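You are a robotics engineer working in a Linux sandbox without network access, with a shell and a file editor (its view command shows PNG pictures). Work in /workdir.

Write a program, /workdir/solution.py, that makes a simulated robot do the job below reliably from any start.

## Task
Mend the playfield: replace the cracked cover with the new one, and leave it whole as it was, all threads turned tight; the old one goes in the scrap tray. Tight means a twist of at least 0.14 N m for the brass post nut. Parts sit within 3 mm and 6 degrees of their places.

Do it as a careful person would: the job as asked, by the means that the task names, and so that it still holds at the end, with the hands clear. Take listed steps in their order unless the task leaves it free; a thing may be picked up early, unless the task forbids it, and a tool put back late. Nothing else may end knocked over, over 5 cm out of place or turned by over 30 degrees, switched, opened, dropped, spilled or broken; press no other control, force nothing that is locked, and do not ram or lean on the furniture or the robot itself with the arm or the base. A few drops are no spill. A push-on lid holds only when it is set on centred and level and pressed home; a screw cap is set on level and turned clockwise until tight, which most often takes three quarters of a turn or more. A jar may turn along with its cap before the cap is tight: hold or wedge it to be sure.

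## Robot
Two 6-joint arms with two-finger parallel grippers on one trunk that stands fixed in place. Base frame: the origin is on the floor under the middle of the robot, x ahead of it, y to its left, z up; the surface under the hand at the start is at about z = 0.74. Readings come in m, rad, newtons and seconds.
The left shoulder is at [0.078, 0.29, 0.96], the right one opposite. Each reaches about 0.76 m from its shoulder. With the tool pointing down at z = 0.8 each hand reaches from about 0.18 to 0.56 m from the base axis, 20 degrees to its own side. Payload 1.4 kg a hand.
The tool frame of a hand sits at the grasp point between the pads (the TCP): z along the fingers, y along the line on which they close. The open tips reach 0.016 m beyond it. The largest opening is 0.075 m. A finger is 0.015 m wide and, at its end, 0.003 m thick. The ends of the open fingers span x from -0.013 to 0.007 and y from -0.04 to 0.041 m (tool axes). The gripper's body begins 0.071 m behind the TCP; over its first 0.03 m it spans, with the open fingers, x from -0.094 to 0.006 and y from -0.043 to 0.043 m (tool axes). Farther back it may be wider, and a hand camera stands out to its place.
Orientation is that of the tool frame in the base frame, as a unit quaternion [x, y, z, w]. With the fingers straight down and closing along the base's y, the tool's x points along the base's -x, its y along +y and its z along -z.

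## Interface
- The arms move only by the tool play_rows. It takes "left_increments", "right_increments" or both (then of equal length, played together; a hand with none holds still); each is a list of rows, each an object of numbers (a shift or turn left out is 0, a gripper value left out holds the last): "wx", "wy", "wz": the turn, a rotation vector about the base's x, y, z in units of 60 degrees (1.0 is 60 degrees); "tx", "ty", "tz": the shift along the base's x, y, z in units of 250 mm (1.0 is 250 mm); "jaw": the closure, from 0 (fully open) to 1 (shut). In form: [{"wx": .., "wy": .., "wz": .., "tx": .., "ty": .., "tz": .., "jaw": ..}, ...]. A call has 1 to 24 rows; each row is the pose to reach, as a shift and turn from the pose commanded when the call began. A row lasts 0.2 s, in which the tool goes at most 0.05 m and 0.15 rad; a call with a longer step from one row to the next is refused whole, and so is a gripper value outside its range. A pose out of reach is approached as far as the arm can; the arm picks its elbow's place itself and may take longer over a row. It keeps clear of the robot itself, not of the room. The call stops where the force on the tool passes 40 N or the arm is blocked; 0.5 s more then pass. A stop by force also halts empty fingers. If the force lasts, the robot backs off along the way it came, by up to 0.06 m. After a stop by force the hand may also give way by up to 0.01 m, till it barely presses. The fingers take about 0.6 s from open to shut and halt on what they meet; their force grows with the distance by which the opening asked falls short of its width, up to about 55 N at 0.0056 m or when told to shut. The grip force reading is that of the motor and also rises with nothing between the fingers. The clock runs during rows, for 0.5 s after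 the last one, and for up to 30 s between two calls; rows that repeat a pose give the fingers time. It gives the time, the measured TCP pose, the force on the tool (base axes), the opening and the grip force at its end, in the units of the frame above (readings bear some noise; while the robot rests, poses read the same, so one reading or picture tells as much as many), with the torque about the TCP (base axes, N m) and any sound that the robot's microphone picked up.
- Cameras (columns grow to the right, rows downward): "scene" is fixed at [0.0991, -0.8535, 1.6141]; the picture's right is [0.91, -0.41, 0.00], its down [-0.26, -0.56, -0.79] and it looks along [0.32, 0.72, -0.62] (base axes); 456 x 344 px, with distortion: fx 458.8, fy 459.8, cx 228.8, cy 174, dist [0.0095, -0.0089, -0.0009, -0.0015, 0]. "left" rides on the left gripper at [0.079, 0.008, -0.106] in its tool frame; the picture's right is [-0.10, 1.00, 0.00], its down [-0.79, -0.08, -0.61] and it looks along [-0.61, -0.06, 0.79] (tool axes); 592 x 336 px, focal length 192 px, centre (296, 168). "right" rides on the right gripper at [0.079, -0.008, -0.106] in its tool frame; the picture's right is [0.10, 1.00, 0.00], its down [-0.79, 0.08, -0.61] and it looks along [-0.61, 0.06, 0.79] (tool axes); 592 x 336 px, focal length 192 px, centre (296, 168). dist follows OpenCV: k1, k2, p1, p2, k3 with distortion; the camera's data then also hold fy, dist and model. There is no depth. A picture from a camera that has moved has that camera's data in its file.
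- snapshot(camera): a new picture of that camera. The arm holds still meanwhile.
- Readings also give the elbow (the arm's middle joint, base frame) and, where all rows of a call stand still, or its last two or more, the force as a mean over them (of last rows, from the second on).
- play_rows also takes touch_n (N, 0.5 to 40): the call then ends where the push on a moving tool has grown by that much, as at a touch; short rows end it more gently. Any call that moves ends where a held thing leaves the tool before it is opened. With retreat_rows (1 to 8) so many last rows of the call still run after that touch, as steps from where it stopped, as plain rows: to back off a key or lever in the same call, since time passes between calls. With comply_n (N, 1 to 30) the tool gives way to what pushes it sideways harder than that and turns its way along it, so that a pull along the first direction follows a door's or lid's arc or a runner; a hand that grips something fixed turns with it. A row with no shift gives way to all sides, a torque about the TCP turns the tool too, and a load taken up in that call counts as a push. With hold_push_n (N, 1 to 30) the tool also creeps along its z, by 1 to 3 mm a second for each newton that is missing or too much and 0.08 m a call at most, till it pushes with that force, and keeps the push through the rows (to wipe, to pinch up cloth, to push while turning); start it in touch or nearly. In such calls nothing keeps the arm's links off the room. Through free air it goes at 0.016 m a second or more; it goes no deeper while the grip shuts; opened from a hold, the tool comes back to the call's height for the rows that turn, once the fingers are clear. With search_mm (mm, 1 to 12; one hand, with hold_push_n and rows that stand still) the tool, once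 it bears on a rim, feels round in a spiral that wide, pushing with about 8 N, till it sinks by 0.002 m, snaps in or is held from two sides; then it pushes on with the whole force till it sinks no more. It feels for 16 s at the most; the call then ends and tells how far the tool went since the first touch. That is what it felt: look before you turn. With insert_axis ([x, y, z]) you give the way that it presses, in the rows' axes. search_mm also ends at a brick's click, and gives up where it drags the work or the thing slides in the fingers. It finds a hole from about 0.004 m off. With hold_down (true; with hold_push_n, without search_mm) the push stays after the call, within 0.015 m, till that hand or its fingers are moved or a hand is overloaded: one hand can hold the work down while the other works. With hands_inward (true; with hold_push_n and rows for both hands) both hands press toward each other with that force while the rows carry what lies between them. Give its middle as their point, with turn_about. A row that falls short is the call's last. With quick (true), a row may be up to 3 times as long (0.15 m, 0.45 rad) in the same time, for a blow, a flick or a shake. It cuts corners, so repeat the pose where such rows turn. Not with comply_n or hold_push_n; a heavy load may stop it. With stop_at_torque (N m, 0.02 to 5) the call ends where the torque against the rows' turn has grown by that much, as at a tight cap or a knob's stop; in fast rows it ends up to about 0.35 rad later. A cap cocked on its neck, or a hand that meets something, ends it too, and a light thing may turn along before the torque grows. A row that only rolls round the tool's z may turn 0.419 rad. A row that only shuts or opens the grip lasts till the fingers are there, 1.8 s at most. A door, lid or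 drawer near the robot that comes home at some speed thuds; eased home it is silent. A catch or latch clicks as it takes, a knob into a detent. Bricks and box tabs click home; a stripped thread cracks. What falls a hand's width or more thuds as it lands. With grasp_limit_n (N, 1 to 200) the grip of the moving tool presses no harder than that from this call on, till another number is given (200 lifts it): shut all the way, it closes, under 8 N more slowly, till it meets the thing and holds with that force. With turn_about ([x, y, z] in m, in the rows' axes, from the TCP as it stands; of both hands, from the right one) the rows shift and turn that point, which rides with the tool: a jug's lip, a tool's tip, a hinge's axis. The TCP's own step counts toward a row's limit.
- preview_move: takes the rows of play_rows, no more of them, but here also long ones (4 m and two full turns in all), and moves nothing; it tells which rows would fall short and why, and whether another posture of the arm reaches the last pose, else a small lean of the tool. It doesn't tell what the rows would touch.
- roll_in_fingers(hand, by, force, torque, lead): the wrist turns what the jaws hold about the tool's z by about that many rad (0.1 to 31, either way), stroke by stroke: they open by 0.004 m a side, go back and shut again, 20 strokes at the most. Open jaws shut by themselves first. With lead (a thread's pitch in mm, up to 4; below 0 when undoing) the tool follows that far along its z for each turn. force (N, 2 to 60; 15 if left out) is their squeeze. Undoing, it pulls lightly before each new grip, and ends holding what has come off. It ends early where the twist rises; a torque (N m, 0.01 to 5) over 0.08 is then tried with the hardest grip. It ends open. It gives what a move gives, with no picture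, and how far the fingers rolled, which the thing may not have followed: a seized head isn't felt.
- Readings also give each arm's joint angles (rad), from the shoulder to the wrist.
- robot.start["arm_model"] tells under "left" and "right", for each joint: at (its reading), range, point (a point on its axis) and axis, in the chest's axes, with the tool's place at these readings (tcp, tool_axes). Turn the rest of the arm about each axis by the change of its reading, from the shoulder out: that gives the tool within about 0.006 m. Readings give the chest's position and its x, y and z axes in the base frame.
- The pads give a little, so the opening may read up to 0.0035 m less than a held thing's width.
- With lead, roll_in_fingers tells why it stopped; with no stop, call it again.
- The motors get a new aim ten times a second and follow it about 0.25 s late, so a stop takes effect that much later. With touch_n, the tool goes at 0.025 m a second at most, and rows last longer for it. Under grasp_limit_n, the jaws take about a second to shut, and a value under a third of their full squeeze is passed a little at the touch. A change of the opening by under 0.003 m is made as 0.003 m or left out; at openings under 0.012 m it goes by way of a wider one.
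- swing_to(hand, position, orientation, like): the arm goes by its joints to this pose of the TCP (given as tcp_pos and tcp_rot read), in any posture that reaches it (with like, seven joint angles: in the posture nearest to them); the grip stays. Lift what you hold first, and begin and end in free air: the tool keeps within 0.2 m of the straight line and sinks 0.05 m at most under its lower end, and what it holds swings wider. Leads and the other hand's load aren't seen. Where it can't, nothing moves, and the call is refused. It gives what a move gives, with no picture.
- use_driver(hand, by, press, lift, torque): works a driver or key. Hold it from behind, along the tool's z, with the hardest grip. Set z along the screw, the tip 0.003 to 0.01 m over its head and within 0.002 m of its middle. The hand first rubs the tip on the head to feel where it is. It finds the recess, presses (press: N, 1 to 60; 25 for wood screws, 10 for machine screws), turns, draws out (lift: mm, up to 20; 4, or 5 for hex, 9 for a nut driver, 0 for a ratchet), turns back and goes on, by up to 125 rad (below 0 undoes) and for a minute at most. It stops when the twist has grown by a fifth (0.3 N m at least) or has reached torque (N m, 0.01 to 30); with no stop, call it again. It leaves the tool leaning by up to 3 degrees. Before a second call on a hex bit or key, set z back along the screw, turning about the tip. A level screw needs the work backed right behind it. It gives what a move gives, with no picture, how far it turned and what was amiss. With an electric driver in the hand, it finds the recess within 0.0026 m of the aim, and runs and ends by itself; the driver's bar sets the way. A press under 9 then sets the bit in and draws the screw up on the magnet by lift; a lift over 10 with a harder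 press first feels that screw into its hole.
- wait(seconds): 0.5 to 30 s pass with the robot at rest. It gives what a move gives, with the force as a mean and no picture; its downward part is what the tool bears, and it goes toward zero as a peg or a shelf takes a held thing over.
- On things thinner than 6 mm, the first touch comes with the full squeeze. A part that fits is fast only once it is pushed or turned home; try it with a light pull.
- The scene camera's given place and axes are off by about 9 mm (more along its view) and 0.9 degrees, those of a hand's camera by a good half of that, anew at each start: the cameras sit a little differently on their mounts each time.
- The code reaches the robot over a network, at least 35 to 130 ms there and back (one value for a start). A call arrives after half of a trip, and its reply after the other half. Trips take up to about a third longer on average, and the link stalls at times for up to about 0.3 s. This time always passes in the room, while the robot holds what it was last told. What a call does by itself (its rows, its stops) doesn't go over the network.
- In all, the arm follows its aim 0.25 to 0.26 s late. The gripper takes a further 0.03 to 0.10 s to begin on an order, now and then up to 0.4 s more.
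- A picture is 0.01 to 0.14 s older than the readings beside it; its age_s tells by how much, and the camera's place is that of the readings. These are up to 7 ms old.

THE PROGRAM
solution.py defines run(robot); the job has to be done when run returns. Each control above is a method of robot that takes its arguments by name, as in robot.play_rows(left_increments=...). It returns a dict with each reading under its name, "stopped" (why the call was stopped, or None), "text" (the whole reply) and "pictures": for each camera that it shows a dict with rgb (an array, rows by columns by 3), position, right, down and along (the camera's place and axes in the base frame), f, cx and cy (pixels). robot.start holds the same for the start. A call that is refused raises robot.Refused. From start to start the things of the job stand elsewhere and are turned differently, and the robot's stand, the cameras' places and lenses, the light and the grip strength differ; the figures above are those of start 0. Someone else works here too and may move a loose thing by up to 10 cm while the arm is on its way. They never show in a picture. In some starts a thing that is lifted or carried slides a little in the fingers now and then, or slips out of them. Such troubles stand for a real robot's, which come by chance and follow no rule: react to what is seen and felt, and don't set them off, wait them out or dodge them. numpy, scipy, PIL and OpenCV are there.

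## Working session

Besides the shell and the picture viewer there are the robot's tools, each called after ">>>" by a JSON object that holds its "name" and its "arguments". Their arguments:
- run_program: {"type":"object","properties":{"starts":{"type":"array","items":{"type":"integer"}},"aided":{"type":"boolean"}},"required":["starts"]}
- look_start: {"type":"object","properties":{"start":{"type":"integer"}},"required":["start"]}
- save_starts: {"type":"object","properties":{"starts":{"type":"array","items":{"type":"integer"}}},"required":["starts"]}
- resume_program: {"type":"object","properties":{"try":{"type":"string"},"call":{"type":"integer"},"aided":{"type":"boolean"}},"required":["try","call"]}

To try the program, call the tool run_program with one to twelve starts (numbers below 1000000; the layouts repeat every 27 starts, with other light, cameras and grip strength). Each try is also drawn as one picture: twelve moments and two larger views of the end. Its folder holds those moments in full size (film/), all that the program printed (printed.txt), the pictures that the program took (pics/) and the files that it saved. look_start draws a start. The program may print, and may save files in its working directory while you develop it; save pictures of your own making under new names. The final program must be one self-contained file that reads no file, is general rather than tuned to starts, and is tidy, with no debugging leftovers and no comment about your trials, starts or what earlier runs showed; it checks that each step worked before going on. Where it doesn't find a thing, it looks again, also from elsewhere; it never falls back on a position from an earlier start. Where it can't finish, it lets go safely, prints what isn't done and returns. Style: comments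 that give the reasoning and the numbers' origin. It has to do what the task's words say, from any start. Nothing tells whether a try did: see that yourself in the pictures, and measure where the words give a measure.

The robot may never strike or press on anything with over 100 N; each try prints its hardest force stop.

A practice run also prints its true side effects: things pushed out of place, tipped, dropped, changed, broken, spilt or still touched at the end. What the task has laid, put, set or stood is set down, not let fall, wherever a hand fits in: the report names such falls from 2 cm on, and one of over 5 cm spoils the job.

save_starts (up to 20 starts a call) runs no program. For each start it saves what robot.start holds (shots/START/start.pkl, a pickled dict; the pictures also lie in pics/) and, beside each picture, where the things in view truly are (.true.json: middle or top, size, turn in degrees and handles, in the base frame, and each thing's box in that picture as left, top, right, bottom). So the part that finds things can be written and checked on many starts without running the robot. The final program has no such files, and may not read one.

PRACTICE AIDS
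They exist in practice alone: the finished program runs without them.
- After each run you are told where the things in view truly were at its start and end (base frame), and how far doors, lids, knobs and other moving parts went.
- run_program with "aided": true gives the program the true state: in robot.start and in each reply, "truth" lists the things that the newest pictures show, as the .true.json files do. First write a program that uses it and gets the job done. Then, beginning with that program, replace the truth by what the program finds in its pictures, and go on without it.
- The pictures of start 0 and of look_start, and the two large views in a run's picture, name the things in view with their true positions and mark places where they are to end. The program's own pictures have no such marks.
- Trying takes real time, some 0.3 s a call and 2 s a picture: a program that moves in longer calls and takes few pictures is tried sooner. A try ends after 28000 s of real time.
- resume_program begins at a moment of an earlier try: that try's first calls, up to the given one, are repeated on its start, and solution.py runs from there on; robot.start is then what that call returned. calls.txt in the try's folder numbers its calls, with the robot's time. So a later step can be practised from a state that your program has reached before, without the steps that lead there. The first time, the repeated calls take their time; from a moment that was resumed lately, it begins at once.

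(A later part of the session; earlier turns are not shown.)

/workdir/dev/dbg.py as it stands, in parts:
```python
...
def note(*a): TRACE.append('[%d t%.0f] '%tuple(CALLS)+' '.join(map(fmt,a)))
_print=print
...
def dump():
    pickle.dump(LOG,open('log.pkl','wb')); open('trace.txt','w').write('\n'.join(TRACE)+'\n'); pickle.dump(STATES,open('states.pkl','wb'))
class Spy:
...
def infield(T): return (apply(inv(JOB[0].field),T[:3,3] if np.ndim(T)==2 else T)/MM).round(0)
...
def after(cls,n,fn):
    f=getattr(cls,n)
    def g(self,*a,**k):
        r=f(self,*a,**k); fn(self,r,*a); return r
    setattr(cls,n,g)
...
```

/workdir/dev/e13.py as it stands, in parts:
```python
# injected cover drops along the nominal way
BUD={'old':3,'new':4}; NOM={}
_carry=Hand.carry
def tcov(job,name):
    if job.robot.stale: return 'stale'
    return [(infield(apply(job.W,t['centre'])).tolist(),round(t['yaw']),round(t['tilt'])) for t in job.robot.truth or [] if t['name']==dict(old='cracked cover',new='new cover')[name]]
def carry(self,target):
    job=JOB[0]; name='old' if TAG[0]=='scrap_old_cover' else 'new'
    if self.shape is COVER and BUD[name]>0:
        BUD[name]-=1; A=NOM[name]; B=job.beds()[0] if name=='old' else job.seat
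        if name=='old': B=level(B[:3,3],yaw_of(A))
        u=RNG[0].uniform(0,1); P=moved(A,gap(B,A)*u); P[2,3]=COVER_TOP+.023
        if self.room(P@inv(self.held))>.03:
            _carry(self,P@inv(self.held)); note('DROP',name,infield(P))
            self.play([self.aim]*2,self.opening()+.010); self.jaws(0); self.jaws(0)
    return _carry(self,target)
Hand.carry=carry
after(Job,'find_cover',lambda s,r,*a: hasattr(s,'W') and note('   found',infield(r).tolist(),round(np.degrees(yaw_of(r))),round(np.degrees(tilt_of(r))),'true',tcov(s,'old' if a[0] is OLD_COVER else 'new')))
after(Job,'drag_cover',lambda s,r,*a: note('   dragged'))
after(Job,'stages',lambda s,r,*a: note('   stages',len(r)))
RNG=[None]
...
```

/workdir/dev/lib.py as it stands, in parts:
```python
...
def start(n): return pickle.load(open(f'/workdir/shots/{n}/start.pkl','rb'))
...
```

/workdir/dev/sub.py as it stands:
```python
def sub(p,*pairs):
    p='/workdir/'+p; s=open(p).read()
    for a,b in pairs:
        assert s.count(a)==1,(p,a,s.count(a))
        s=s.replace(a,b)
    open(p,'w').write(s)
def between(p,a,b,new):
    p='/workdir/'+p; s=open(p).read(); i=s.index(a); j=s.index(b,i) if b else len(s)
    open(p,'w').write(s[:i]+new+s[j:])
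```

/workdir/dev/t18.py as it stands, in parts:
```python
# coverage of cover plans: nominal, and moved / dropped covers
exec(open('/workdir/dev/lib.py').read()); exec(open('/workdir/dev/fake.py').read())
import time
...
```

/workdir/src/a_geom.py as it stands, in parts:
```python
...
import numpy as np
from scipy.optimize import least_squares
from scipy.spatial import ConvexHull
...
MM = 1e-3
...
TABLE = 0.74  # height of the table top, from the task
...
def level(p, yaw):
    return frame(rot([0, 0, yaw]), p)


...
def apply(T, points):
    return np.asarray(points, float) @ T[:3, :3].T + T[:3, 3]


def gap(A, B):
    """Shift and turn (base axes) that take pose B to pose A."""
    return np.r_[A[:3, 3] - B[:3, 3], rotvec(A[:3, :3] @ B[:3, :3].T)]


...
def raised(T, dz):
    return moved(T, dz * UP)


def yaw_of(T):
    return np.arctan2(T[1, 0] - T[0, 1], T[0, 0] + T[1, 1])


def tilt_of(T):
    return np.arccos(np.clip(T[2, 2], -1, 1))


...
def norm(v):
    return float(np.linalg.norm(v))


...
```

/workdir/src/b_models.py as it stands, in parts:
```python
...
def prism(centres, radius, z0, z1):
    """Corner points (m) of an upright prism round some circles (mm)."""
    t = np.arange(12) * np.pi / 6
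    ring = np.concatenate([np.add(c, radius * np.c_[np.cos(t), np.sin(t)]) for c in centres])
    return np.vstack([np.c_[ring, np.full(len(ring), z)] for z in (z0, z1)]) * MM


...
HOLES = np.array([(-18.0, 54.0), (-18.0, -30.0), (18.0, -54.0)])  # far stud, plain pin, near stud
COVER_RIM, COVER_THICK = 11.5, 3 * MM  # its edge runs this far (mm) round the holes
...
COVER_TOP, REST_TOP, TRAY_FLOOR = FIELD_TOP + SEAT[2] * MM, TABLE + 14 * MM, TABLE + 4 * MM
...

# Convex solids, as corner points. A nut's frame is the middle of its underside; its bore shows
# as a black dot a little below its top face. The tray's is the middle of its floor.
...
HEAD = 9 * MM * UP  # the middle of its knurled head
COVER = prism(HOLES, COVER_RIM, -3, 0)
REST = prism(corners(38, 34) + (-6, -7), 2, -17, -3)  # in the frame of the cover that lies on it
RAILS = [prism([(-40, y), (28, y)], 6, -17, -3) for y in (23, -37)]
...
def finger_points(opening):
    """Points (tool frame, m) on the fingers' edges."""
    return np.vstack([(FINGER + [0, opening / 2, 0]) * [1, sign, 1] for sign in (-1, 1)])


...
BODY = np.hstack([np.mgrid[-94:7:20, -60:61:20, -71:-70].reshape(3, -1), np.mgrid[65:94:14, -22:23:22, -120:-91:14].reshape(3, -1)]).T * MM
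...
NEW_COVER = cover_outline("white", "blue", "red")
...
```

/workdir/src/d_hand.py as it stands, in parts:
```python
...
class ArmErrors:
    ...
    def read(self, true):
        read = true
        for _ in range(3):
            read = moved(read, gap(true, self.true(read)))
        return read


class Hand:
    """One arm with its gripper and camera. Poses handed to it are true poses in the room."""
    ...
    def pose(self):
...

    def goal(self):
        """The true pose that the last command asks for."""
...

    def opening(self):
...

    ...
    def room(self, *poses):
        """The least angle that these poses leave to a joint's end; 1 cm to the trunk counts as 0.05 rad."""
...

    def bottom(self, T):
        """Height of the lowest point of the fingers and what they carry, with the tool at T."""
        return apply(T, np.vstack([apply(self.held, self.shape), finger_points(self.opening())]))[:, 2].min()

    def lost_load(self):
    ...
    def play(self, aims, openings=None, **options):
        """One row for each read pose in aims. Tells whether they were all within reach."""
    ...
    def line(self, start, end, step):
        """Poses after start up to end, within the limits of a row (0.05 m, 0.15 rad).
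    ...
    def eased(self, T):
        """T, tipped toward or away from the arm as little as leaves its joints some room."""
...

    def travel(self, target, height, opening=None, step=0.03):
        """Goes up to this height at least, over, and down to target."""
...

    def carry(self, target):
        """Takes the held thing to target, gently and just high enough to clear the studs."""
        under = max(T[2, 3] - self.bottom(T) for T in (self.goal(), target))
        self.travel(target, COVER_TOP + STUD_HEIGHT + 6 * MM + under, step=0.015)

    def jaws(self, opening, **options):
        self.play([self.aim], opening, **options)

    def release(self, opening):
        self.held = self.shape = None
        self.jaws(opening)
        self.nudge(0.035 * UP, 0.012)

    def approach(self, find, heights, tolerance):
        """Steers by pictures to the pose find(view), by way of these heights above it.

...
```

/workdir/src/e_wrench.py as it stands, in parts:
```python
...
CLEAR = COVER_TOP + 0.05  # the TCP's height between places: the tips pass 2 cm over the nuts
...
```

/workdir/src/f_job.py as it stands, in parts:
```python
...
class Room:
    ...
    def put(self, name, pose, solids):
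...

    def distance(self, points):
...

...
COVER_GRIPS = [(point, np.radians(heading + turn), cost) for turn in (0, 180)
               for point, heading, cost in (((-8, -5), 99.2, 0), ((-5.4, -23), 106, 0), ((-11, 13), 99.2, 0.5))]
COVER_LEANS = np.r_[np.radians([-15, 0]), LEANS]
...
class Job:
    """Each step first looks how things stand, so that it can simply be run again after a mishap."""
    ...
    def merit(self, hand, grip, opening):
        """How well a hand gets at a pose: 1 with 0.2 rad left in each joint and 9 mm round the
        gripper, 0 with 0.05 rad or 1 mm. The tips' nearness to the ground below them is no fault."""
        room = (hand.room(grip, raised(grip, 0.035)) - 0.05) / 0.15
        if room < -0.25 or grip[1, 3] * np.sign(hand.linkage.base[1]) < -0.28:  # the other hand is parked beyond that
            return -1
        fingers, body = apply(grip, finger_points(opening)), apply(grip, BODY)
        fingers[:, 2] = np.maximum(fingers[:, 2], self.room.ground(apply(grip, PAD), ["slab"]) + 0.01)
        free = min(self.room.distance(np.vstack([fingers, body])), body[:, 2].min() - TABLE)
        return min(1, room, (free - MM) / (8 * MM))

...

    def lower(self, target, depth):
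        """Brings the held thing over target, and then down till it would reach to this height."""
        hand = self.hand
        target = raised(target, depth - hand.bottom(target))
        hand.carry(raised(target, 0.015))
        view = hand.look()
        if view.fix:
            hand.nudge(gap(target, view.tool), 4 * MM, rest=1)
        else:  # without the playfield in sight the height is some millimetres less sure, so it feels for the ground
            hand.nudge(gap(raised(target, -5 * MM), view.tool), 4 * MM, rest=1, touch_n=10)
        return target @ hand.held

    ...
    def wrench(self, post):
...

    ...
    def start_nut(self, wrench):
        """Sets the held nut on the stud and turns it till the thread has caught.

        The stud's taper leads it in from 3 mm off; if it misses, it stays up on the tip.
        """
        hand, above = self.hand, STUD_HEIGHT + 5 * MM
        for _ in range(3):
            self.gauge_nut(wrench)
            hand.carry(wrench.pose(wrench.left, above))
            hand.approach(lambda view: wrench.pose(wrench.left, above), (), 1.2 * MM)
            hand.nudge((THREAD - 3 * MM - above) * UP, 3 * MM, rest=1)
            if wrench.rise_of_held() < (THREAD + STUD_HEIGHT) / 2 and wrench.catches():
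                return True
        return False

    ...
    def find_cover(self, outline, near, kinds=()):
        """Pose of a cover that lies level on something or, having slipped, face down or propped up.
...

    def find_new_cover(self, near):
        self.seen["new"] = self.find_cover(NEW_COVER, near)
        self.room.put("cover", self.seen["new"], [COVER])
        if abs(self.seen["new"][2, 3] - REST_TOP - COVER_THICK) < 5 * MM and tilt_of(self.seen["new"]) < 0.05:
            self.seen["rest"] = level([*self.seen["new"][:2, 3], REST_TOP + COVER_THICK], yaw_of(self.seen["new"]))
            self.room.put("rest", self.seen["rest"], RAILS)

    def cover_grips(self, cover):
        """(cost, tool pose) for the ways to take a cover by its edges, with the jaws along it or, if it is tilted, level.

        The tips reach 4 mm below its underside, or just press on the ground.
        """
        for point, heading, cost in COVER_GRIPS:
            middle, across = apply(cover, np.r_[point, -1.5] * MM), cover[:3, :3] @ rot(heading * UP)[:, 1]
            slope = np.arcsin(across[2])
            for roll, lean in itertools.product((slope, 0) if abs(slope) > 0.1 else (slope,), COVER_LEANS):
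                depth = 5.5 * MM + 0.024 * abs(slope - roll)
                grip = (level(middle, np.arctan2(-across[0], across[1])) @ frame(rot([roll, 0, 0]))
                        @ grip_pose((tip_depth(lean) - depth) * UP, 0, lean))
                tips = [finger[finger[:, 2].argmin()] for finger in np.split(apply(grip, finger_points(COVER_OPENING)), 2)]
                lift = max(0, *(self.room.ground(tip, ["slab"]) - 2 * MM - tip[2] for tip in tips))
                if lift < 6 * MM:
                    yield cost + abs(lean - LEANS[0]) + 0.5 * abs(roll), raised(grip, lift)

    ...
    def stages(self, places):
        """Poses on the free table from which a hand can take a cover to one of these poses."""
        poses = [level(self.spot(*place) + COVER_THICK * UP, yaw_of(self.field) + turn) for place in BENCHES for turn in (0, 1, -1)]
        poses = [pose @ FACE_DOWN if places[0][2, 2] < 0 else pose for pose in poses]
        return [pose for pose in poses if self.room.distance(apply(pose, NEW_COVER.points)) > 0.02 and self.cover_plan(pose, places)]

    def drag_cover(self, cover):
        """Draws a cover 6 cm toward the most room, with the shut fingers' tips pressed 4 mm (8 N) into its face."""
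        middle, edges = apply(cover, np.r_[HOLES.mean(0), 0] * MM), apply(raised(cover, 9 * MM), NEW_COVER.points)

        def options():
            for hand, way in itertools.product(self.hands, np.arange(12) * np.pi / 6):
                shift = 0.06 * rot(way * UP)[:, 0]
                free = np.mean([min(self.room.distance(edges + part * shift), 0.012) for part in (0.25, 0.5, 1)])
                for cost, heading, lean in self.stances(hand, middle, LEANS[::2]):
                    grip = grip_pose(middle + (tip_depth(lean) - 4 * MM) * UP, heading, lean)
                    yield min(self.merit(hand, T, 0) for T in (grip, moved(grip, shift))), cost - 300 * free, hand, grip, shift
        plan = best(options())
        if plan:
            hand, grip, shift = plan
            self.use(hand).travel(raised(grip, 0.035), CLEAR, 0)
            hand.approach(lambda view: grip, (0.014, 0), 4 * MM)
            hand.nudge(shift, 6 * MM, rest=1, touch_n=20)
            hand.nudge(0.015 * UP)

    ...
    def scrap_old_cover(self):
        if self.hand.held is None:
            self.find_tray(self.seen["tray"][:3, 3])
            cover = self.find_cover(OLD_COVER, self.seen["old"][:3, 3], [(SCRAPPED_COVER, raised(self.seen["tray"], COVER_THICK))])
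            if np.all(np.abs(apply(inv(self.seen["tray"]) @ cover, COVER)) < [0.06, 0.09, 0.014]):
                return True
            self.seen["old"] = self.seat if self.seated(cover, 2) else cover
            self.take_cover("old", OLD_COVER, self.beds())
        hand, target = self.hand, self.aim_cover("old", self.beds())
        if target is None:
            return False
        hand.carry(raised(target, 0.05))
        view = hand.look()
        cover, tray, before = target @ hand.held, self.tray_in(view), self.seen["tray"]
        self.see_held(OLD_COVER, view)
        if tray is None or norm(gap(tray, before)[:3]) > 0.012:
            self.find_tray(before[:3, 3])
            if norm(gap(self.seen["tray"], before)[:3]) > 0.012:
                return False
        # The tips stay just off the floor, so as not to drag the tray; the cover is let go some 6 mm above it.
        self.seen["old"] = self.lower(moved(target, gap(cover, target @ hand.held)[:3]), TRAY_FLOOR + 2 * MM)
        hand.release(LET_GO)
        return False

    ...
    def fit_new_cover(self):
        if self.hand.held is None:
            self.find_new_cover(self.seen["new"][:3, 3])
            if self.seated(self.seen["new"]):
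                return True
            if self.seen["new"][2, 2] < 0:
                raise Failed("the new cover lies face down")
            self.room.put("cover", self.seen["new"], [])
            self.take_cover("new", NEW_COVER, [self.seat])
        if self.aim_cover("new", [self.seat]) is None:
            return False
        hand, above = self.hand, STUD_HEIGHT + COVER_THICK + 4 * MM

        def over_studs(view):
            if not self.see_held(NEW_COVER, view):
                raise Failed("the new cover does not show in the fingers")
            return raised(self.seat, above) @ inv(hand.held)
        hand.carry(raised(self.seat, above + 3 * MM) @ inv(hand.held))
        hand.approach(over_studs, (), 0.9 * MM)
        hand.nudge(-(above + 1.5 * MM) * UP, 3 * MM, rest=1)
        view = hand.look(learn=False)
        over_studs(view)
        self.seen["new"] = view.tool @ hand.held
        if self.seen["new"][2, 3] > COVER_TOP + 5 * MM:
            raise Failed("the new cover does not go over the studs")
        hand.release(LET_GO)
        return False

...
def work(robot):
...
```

```bash
cd /workdir && cat > /tmp/ed.py <<'EOF'
import sys; sys.path.insert(0,'/workdir/dev')
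from sub import *
between('src/d_hand.py','    def carry(self','    def jaws(','')
sub('src/d_hand.py',
('''    def bottom(self, T):
        """Height of the lowest point of the fingers and what they carry, with the tool at T."""
        return apply(T, np.vstack([apply(self.held, self.shape), finger_points(self.opening())]))[:, 2].min()
''','''    def laden(self, T):
        """Points on the gripper and on what it carries, with the tool at T."""
        return apply(T, np.vstack([apply(self.held, self.shape), finger_points(self.opening()), BODY]))

    def bottom(self, T):
        return self.laden(T)[:, 2].min()
'''))
sub('src/a_geom.py',('from scipy.optimize','from scipy.ndimage import maximum_filter1d\nfrom scipy.optimize'))
sub('src/b_models.py',('COVER = prism(HOLES, COVER_RIM, -3, 0)\n','COVER = prism(np.vstack(np.linspace(HOLES, np.roll(HOLES, 1, axis=0), 5, endpoint=False)), COVER_RIM, -3, 0)\n'),
('# Convex solids, as corner points.','# Convex solids, as points on their edges.'))
sub('src/f_job.py',
('''    def lower(self, target, depth):
''','''    def carry(self, target):
        """Takes the held thing to target, gently and just 8 mm clear of all: should it slip, it has not far to fall."""
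        hand = self.hand

        def clear(T):
            while min(self.room.distance(hand.laden(T)), hand.bottom(T) - TABLE) < 8 * MM:
                T = raised(T, 2 * MM)
            return T[2, 3]
        way = [hand.goal(), *hand.line(hand.goal(), target, 0.012)]
        heights = maximum_filter1d([clear(T) for T in way], 3)  # a step early and late, since the arm cuts corners
        if not hand.move(*(hand.eased(raised(T, z - T[2, 3])) for T, z in zip(way, heights)), target, step=0.015):
            hand.travel(target, CLEAR, step=0.015)

    def lower(self, target, depth):
'''),
('hand.carry(raised(target, 0.015))','self.carry(raised(target, 0.015))'),
('hand.carry(wrench.pose','self.carry(wrench.pose'),
('hand.carry(raised(target, 0.05))','self.carry(raised(target, 0.04))'),
('hand.carry(raised(self.seat','self.carry(raised(self.seat'),
('''        free = min(self.room.distance(np.vstack([fingers, body])), body[:, 2].min() - TABLE)
''','''        free = min(self.room.distance(fingers), self.room.distance(body) - 5 * MM, body[:, 2].min() - TABLE)
'''),
('''1 with 0.2 rad left in each joint and 9 mm round the
        gripper, 0 with 0.05 rad or 1 mm.''','''1 with 0.2 rad left in each joint and 9 mm round the fingers,
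        0 with 0.05 rad or 1 mm; the body, whose shape is less sure, needs 5 mm more.
       '''),
('self.room.distance(apply(pose, NEW_COVER.points)) > 0.02','self.room.distance(apply(pose, COVER)) > 0.016'),
('apply(raised(cover, 9 * MM), NEW_COVER.points)','apply(raised(cover, 9 * MM), COVER[len(COVER) // 2:])'),
('((-5.4, -23), 106, 0)','((-5.4, -23), 106, 0.1)'))
between('src/f_job.py','    def find_new_cover','    def cover_grips','''    def find_new_cover(self, near):
        """Also notes its rest, which lies hidden under it at first; once the cover is off, all of the rest is in the way."""
        cover = self.seen["new"] = self.find_cover(NEW_COVER, near)
        self.room.put("cover", cover, [COVER])
        resting = abs(cover[2, 3] - REST_TOP - COVER_THICK) < 5 * MM and tilt_of(cover) < 0.08
        if resting:
            self.seen.setdefault("rest", level([*cover[:2, 3], REST_TOP + COVER_THICK], yaw_of(cover)))
        if "rest" in self.seen:
            self.room.put("rest", self.seen["rest"], RAILS if resting else [REST])

''')
s=open('/workdir/dev/e13.py').read()
a=s.index('_carry=Hand.carry'); b=s.index("after(Job,'find_cover'")
s=s[:a]+'''def tcov(job,name):
    if job.robot.stale: return 'stale'
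    return [(infield(apply(job.W,t['centre'])).tolist(),round(t['yaw']),round(t['tilt'])) for t in job.robot.truth or [] if t['name']==dict(old='cracked cover',new='new cover')[name]]
_carry=Job.carry; _move=Hand.move
def carry(job,target):
    name='old' if TAG[0]=='scrap_old_cover' else 'new'; h=job.hand
    if h.shape is COVER and BUD[name]>0 and norm(gap(target,h.goal())[:2])>.1:
        BUD[name]-=1; far=RNG[0].uniform(.04,.09)
        def move(self,*poses,**k):
            Hand.move=_move; poses=[p for p in poses if norm(gap(p,poses[0])[:2])<far]
            _move(self,*poses,step=.015,rest=0); note('DROP',name,infield(self.pose()@self.held))
            self.play([self.aim]*2,self.opening()+.010); self.jaws(0); self.jaws(0)
        Hand.move=move
    return _carry(job,target)
Job.carry=carry
'''+s[b:]
s=s.replace("BUD={'old':3,'new':4}","BUD={'old':1,'new':1}")
open('/workdir/dev/e13.py','w').write(s)
EOF
python3 /tmp/ed.py; sed -n '/def merit/,/def repeats/p' src/f_job.py | head -8; sed -i 's/hand.carry(/job.carry(/' dev/e12.py; cat >> dev/e13.py <<'EOF'
def run(robot):
    RNG[0]=np.random.default_rng(int(robot.start['left_tcp_pos'][0]*1e5))
    try: work(Spy(robot))
    except Exception: _print(traceback.format_exc()[-350:])
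    dump()
EOF
./mk.sh dev/e13.py
```

```text
    def merit(self, hand, grip, opening):
        """How well a hand gets at a pose: 1 with 0.2 rad left in each joint and 9 mm round the fingers,
        0 with 0.05 rad or 1 mm; the body, whose shape is less sure, needs 5 mm more.
        The tips' nearness to the ground below them is no fault."""
        room = (hand.room(grip, raised(grip, 0.035)) - 0.05) / 0.15
        if room < -0.25 or grip[1, 3] * np.sign(hand.linkage.base[1]) < -0.28:  # the other hand is parked beyond that
            return -1
        fingers, body = apply(grip, finger_points(opening)), apply(grip, BODY)
```

>>> {"name": "run_program", "arguments": {"starts": [253], "aided": true}}

```text
start 253: the program ran to its end; ended at 947 s after 415 calls; force stops 0; side effects: none; picture: runs/024_start253/film.png
truly, at the start (base frame, m): new cover middle [0.518, 0.351, 0.755], turned -56.0 degrees; brass post nut middle [0.579, 0.19, 0.803], turned -78.0 degrees; brass post nut middle [0.48, 0.133, 0.803], turned -78.0 degrees; cracked cover middle [0.529, 0.162, 0.794], turned -78.0 degrees; scrap top [0.571, -0.07, 0.744], turned -78.0 degrees; cover rest middle [0.509, 0.353, 0.747], turned -56.0 degrees; scrap tray middle [0.571, -0.07, 0.752], turned -78.0 degrees
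truly, at the end (base frame, m): new cover middle [0.53, 0.161, 0.794], turned -79.0 degrees; brass post nut middle [0.579, 0.19, 0.803], turned 39.0 degrees; brass post nut middle [0.48, 0.133, 0.803], turned -70.0 degrees; cracked cover middle [0.57, -0.074, 0.745], turned -78.0 degrees; scrap top [0.571, -0.07, 0.744], turned -78.0 degrees; cover rest middle [0.509, 0.353, 0.747], turned -56.0 degrees; spring peg block middle [0.618, -0.376, 0.75], turned -78.0 degrees; shooter rod middle [0.656, -0.563, 0.841], turned -78.0 degrees
```

```bash
cd /workdir && ls && wc -l src/*.py && ls -d tries/* 2>/dev/null | tail -5; cat mk.sh; cat dev/main.py
```

```text
__pycache__
dev
mk.sh
old
pics
runs
shots
solution.py
src
start0
v
  153 src/a_geom.py
  202 src/b_models.py
  375 src/c_vision.py
  276 src/d_hand.py
  195 src/e_wrench.py
  660 src/f_job.py
 1861 total
#!/bin/bash
cat src/[a-y]_*.py dev/dbg.py $@ > solution.py; python3 -m py_compile solution.py
def run(robot):
    try: work(Spy(robot))
    except Exception: _print(traceback.format_exc()[-600:])
    dump()
```

```bash
cd /workdir && cat src/a_geom.py src/b_models.py
```

```text
import copy
import itertools

import cv2
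import numpy as np
from scipy.ndimage import maximum_filter1d
from scipy.optimize import least_squares
from scipy.spatial import ConvexHull
from scipy.spatial.transform import Rotation

MM = 1e-3
UP = np.array([0.0, 0.0, 1.0])
TABLE = 0.74  # height of the table top, from the task


class Failed(Exception):
    """A step went amiss; another try may mend it."""


# ---------------------------------------------------------------- poses (4 x 4 matrices)

def rot(vector):
    return cv2.Rodrigues(np.asarray(vector, float).reshape(3))[0]


def rotvec(R):
    return Rotation.from_matrix(R).as_rotvec()


def frame(R=None, p=(0, 0, 0)):
    T = np.eye(4)
    T[:3, 3] = p
    if R is not None:
        T[:3, :3] = R
    return T


def level(p, yaw):
    return frame(rot([0, 0, yaw]), p)


def inv(T):
    return frame(T[:3, :3].T, -T[:3, :3].T @ T[:3, 3])


def apply(T, points):
    return np.asarray(points, float) @ T[:3, :3].T + T[:3, 3]


def gap(A, B):
    """Shift and turn (base axes) that take pose B to pose A."""
    return np.r_[A[:3, 3] - B[:3, 3], rotvec(A[:3, :3] @ B[:3, :3].T)]


def moved(T, d):
    """Pose T after a shift d[:3] and, if given, a turn d[3:] about its own origin."""
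    return frame(rot(d[3:]) @ T[:3, :3] if len(d) > 3 else T[:3, :3], T[:3, 3] + d[:3])


def raised(T, dz):
    return moved(T, dz * UP)


def yaw_of(T):
    return np.arctan2(T[1, 0] - T[0, 1], T[0, 0] + T[1, 1])


def tilt_of(T):
    return np.arccos(np.clip(T[2, 2], -1, 1))


def wrap(angle):
    return (angle + np.pi) % (2 * np.pi) - np.pi


def norm(v):
    return float(np.linalg.norm(v))


def unit(v):
    return v / (np.linalg.norm(v, axis=-1, keepdims=True) + 1e-12)


def tool_pose(point, heading, lean, tool_point=(0, 0, 0)):
    """Tool pose that brings tool_point to point, with the jaws closing along a level line.

    The camera sits behind the fingers as seen along the heading, and the fingers
    lean from straight down toward the heading.
    """
    R = rot([0, 0, heading]) @ rot([0, -lean, 0]) @ np.diag([-1.0, 1.0, -1.0])
    return frame(R, np.asarray(point, float) - R @ np.asarray(tool_point, float))


# ---------------------------------------------------------------- arm kinematics

class Linkage:
    """Closed-form posture of one arm; the link lengths come from the robot's arm_model."""

    def __init__(self, start, side):
        model = start["arm_model"][side]
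        joints = [0, 1, 3, 4, 5, 6]  # the third entry is a dummy without an axis
        points = np.array(model["point"])[joints] + start["chest position"]
        axes = np.array(model["axis"])[joints]
        at = np.array(model["at"])[joints]
        self.limits = np.array(model["range"])[joints]
        self.base = np.r_[points[0, :2], points[1, 2]]
        self.offset = norm(points[1] - self.base)
        upper, fore = points[2] - points[1], points[3] - points[2]
        self.upper, self.fore = norm(upper), norm(fore)
        self.straight = at[2] - np.arccos(unit(upper) @ unit(fore))  # elbow reading at full stretch
        centre = points[4] + axes[4] * (axes[4] @ (points[5] - points[4]))  # the last two axes meet here
        self.link = norm(centre - points[3])
        self.tool = np.array(model["tool_axes"]) @ (np.add(model["tcp"], start["chest position"]) - centre)

    def posture(self, T):
        """(room, axes, points): the least angle to a joint's end, and the joints' lines."""
        R = T[:3, :3]
        centre = T[:3, 3] - R @ self.tool
        out = unit((centre - self.base) * [1, 1, 0])
        side = np.array([-out[1], out[0], 0.0])
        pitch = np.arctan2(R[:, 2] @ out, R[2, 2]) % (2 * np.pi)
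        link = np.sin(pitch) * out + np.cos(pitch) * UP
        ahead = np.sin(pitch) * UP - np.cos(pitch) * out
        wrist, shoulder = centre - self.link * link, self.base + self.offset * out
        r, h = (wrist - shoulder) @ out, wrist[2] - shoulder[2]
        cos = (r * r + h * h - self.upper ** 2 - self.fore ** 2) / (2 * self.upper * self.fore)
        bend = np.arccos(np.clip(cos, -1, 1))
        lift = np.arctan2(r, h) - np.arctan2(self.fore * np.sin(bend), self.upper + self.fore * np.cos(bend))
        q = np.array([lift, bend + self.straight, pitch - lift - bend - self.straight,
                      np.pi / 2 + np.arcsin(np.clip(R[:, 2] @ side, -1, 1)),
                      np.arctan2(R[:, 1] @ ahead, -R[:, 0] @ ahead)])
        # Near full stretch the arm is stiff and its force reading poor: 0.3 rad counts as the elbow's end.
        room = min((q - self.limits[1:, 0]).min(), (self.limits[1:, 1] - q).min(), bend - 0.3 - max(cos - 1, 0))
        elbow = shoulder + self.upper * (np.sin(lift) * out + np.cos(lift) * UP)
        return (room, np.array([UP, side, side, side, ahead, R[:, 2]]),
                np.array([self.base, shoulder, elbow, wrist, centre, centre]))

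    def outward(self, point):
        return np.arctan2(point[1] - self.base[1], point[0] - self.base[0])

    def heading(self, T):
        """The direction square to the closing line, within half a turn of the arm's own."""
        out = self.outward(T[:3, 3])
        return out + wrap(np.arctan2(-T[0, 1], T[1, 1]) - out)

    def room(self, *poses):
        return min(self.posture(T)[0] for T in poses)

    def jacobian(self, T):
        _, axes, points = self.posture(T)
        return np.vstack([np.cross(axes, T[:3, 3] - points).T, axes.T])


# ---------------------------------------------------------------- what the things look like
# Shapes are in mm, measured from close pictures of the parts. Only the ratio of the two
# colours at an edge is used, which shade and colour cast leave as it is.

COLOURS = dict(cream=(225, 205, 140), ivory=(250, 245, 205), blue=(25, 55, 165), red=(200, 35, 35),
               green=(55, 115, 70), black=(35, 33, 35), table=(105, 110, 120), wood=(150, 110, 60),
               white=(230, 230, 230), yellowed=(150, 120, 50), moss=(65, 80, 50), rust=(110, 55, 28),
               orange=(200, 90, 20))
OPPONENTS = np.array([[0.2, 0.2, 0.2], [1, -1, 0], [0.5, 0.5, -1]], np.float32)


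def tone(rgb):
    """Log brightness, red against green, yellow against blue; the 20 tames the grain in the dark."""
    return np.log(np.asarray(rgb, np.float32) + 20) @ OPPONENTS.T


class Outline:
    """Points on a thing's visible edges, each with a normal, a tangent and the step in tone across it."""

    def __init__(self):
        self.points, self.normals, self.tangents, self.steps = (np.zeros((0, 3)) for _ in range(4))
        self.face = np.zeros(0)  # 1: shows only while the side face below it does, -1: only while not
        self.solids = []  # corner points of convex parts that can hide the edges

    def add(self, points, normals, inside, outside, face=0, tangents=None):
        n = len(points)
        normals = np.broadcast_to(normals, (n, 3))
        tangents = np.cross(UP, normals) if tangents is None else np.broadcast_to(tangents, (n, 3))
        self.points = np.vstack([self.points, points * MM])
        self.normals = np.vstack([self.normals, normals])
        self.tangents = np.vstack([self.tangents, tangents])
        self.steps = np.vstack([self.steps, np.tile(tone(COLOURS[outside]) - tone(COLOURS[inside]), (n, 1))])
        self.face = np.r_[self.face, np.full(n, face)]

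    def line(self, a, b, left, right, trim=1.5, face=0):
        a, b = np.array([*a, 0.0]), np.array([*b, 0.0])
        length, d = norm(b - a), unit(b - a)
        along = np.linspace(trim, length - trim, max(3, round(length / 3)))
        self.add(a + along[:, None] * d, [d[1], -d[0], 0], left, right, face)

    def polygon(self, corners, inside, outside):
        for a, b in zip(corners, corners[1:] + corners[:1]):
            self.line(a, b, inside, outside, trim=3)

    def arc(self, centre, radii, span, inside, outside, n):
        rx, ry = np.broadcast_to(radii, 2)
        t = np.radians(span[0] + (span[1] - span[0]) * (np.arange(n) + 0.5) / n)
        self.add(np.c_[centre[0] + rx * np.cos(t), centre[1] + ry * np.sin(t), 0 * t],
                 unit(np.c_[ry * np.cos(t), rx * np.sin(t), 0 * t]), inside, outside)

    def rounded(self, corners, radius, inside, outside):
        """The line at this distance round a polygon whose corners run anticlockwise."""
        corners = np.array(corners, float)
        after = np.roll(corners, -1, axis=0)
        normals = unit((after - corners)[:, ::-1] * [1, -1])
        angles = np.degrees(np.arctan2(normals[:, 1], normals[:, 0]))
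        for k, (a, b, normal) in enumerate(zip(corners, after, normals)):
            self.line(a + radius * normal, b + radius * normal, inside, outside)
            turn = (angles[k] - angles[k - 1]) % 360
            self.arc(a, radius, (angles[k] - turn, angles[k]), inside, outside, round(turn / 20))

    def diamond(self, x, y, w, h, inside, outside):
        self.polygon([(x, y + h), (x - w, y), (x, y - h), (x + w, y)], inside, outside)

    def heart(self, x, y, sx, sy, inside, outside, first=0.75, n=10):
        """The usual heart curve without its cusps; with sy below 0 it is a spade's blade."""
        def curve(t):
            return np.c_[x + sx * 16 * np.sin(t) ** 3,
                         y + sy * (13 * np.cos(t) - 5 * np.cos(2 * t) - 2 * np.cos(3 * t) - np.cos(4 * t)), 0 * t]
        t = np.linspace(first, 2.4, n)
        t = np.r_[t, -t]
        self.add(curve(t), unit(np.cross(UP, curve(t + 1e-3) - curve(t))) * np.sign(sy), inside, outside)


def prism(centres, radius, z0, z1):
    """Corner points (m) of an upright prism round some circles (mm)."""
    t = np.arange(12) * np.pi / 6
    ring = np.concatenate([np.add(c, radius * np.c_[np.cos(t), np.sin(t)]) for c in centres])
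    return np.vstack([np.c_[ring, np.full(len(ring), z)] for z in (z0, z1)]) * MM


def corners(x, y):
    return np.array([(-x, -y), (x, -y), (x, y), (-x, y)])


# The cover's frame: the middle of its top face, y toward its narrow end.
HOLES = np.array([(-18.0, 54.0), (-18.0, -30.0), (18.0, -54.0)])  # far stud, plain pin, near stud
COVER_RIM, COVER_THICK = 11.5, 3 * MM  # its edge runs this far (mm) round the holes
# The playfield's frame: the middle of its top face, x away from the blue band.
FIELD_TOP = TABLE + 24 * MM
SEAT = np.array([-35.0, 6.0, 32.0])  # the fitted cover's frame in it
POSTS = HOLES + SEAT[:2]
FAR, NEAR = 0, 2
COVER_TOP, REST_TOP, TRAY_FLOOR = FIELD_TOP + SEAT[2] * MM, TABLE + 14 * MM, TABLE + 4 * MM
PITCH, THREAD = 0.8 * MM, 4.8 * MM  # an M5 thread, which a nut leaves after six turns
STUD_HEIGHT = 10 * MM  # the studs' tapered tips stand this far above the cover

# Convex solids, as points on their edges. A nut's frame is the middle of its underside; its bore shows
# as a black dot a little below its top face. The tray's is the middle of its floor.
NUT, BORE = np.vstack([prism([(0, 0)], 10, 4, 14), prism([(0, 0)], 5.5, 0, 4)]), 13.2 * MM * UP
HEAD = 9 * MM * UP  # the middle of its knurled head
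COVER = prism(np.vstack(np.linspace(HOLES, np.roll(HOLES, 1, axis=0), 5, endpoint=False)), COVER_RIM, -3, 0)
REST = prism(corners(38, 34) + (-6, -7), 2, -17, -3)  # in the frame of the cover that lies on it
RAILS = [prism([(-40, y), (28, y)], 6, -17, -3) for y in (23, -37)]
TRAY = np.vstack([prism(corners(45, 75), *part) for part in ((10, 18, 21), (7, -3, 18))])
TRAY_WALLS = [prism(corners(51, 81)[[k - 1, k]], 4, -4, 21) for k in range(4)]
SLAB, LEAFLET = prism(corners(109, 84), 1, -24, 0), prism([(-210, 148), (210, 148)], 1, -24, -20)
LEAFLET = np.vstack([LEAFLET, LEAFLET + [0, 0.19, 0], LEAFLET + [0, 0.134, 0.262]])
FITTINGS = [prism(POSTS, 13, 0, 32), np.vstack([prism([(28, -36)], 14, 0, 18), prism([(90, -60)], 8, 0, 18)])]
STUDS = {post: prism([POSTS[post]], 11, 30, 47) for post in (FAR, NEAR)}  # with their nuts


RIM, FACE, HOLE = 1, 2, 3


def nut_parts(eye):
    """(solid, kind) of a nut's parts from back to front, as seen from this height (mm) in its frame."""
    def part(radius, z0, z1, kind):
        return prism([(0, 0)], radius, z0, z1), kind
    collar, head = part(6, 0, 4, RIM), part(10, 4, 14, RIM)
    if eye > 4:
        return [collar, head] + [part(10, 14, 14, FACE), part(2.5, 13.6, 13.6, HOLE)] * bool(eye > 14)
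    return [head, part(10, 4, 4, FACE), collar] + [part(6, 0, 0, FACE), part(2.5, 0.4, 0.4, HOLE)] * bool(eye < 0)


def playfield_outline():
    o = Outline()
    rim = [((-81, 85), (-110, 85), "blue"), ((-110, 85), (-110, -85), "blue"), ((-110, -85), (-81, -85), "blue"),
           ((-79, -85), (-5, -85), "red"), ((6, -85), (110, -85), "cream"), ((110, -85), (110, -21), "cream"),
           ((110, -2), (110, 85), "ivory"), ((110, 85), (41, 85), "ivory"), ((17, 85), (-79, 85), "cream")]
    for a, b, colour in rim:
        o.line(a, b, colour, "table", face=-1)
        if colour in ("blue", "red"):  # cream is too like the wooden side to be told from it
            o.line(a, b, colour, "wood", face=1)
    o.line((-79.3, -47), (-79.3, 85), "blue", "cream")
    o.line((-79.3, -47.7), (-0.4, -85), "cream", "red", trim=5)
    o.arc((93.6, 53.7), (82.5, 74.2), (157, 280), "green", "cream", 55)
    o.arc((93.7, 53.7), (66.3, 57.9), (150, 282), "ivory", "green", 48)
    for y in (60.3, 26.1, -8.05):
        o.polygon([(-102.9, y), (-95.85, y - 16.4), (-88.8, y)], "cream", "blue")
    o.diamond(74.95, 23.85, 8.0, 11.85, "red", "ivory")
    o.heart(83.7, 61.25, 0.71, 0.72, "red", "ivory")
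    o.heart(50.6, 62.65, 0.64, -0.61, "black", "ivory", first=1.15, n=8)
    o.solids = [*FITTINGS, *STUDS.values()]
    return o


def cover_outline(face, border, print_, ground=None):
    o = Outline()
    if ground:
        o.rounded(HOLES, COVER_RIM, border, ground)
    o.rounded(HOLES + [0, 0.15], 7.67, face, border)
    for hole in HOLES:
        o.arc(hole, 2.85, (0, 360), "black", face, 6)
    o.heart(-4.0, -23.0, 0.68, 0.67, print_, face)
    o.diamond(-10.0, 6.0, 6.7, 9.5, print_, face)
    o.heart(-15.05, 31.7, 0.35, -0.34, border, face, first=1.3, n=4)
    return o


# A finger in the tool's axes (mm), y counted outward from its pad: the pad's end and
# sloping far edge, and the ridge of its back. These make its silhouette for the hand's camera.
PAD_EDGE = np.array([(6.5, 0.3, 15.4), (-4.5, 0.3, 15.75), (-14.7, 0.3, 5), (-24.9, 0.3, -10), (-40.6, 0.3, -35)])
BACK_EDGE = np.array([(6.6, 2.5, 15), (7.9, 6.6, -13.8), (9.1, 12, -30), (10, 19.4, -50)])
FULL_OPENING = 0.075


def finger_outline(camera):
    """The silhouette of the fully open fingers from this place (m) in the tool's frame."""
    o = Outline()
    for sign in (-1, 1):
        for edge, outward in ((PAD_EDGE, -sign), (BACK_EDGE, sign)):
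            corners = (edge + [0, FULL_OPENING / 2 / MM, 0]) * [1, sign, 1]
            for a, b in zip(corners, corners[1:]):
                length, d = norm(b - a), unit(b - a)
                normal = unit(np.cross(d, a - camera / MM))
                o.add(a + np.linspace(2, length - 2, round(length / 2.4))[:, None] * d,
                      normal * np.sign(normal[1] * outward), "black", "table", tangents=d)
    return o


def gripper_solids(opening):
    """Convex parts (tool frame, m) that together hide what the gripper hides from its camera."""
    rear = [(x, y, -60) for x in (-60, 8) for y in (0, 28)]
    parts = [np.vstack([PAD_EDGE[:4], BACK_EDGE[:2]]), np.vstack([PAD_EDGE[3:], BACK_EDGE[1:], rear])]
    solids = [(part * MM + [0, opening / 2, 0]) * [1, sign, 1] for part in parts for sign in (-1, 1)]
    return solids + [np.array([(x, y, z) for x in (-90, 6) for y in (-62, 62) for z in (-66, -125)]) * MM]


def finger_points(opening):
    """Points (tool frame, m) on the fingers' edges."""
    return np.vstack([(FINGER + [0, opening / 2, 0]) * [1, sign, 1] for sign in (-1, 1)])


FINGER = np.vstack([np.linspace(a, b, 5) for edge in (PAD_EDGE, BACK_EDGE) for a, b in zip(edge, edge[1:])]) * MM
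# Points on the front of the gripper's body and on the camera's case.
BODY = np.hstack([np.mgrid[-94:7:20, -60:61:20, -71:-70].reshape(3, -1), np.mgrid[65:94:14, -22:23:22, -120:-91:14].reshape(3, -1)]).T * MM
PLAYFIELD = playfield_outline()
NEW_COVER = cover_outline("white", "blue", "red")
OLD_COVER, SCRAPPED_COVER = (cover_outline("yellowed", "moss", "rust", ground) for ground in (None, "orange"))
```

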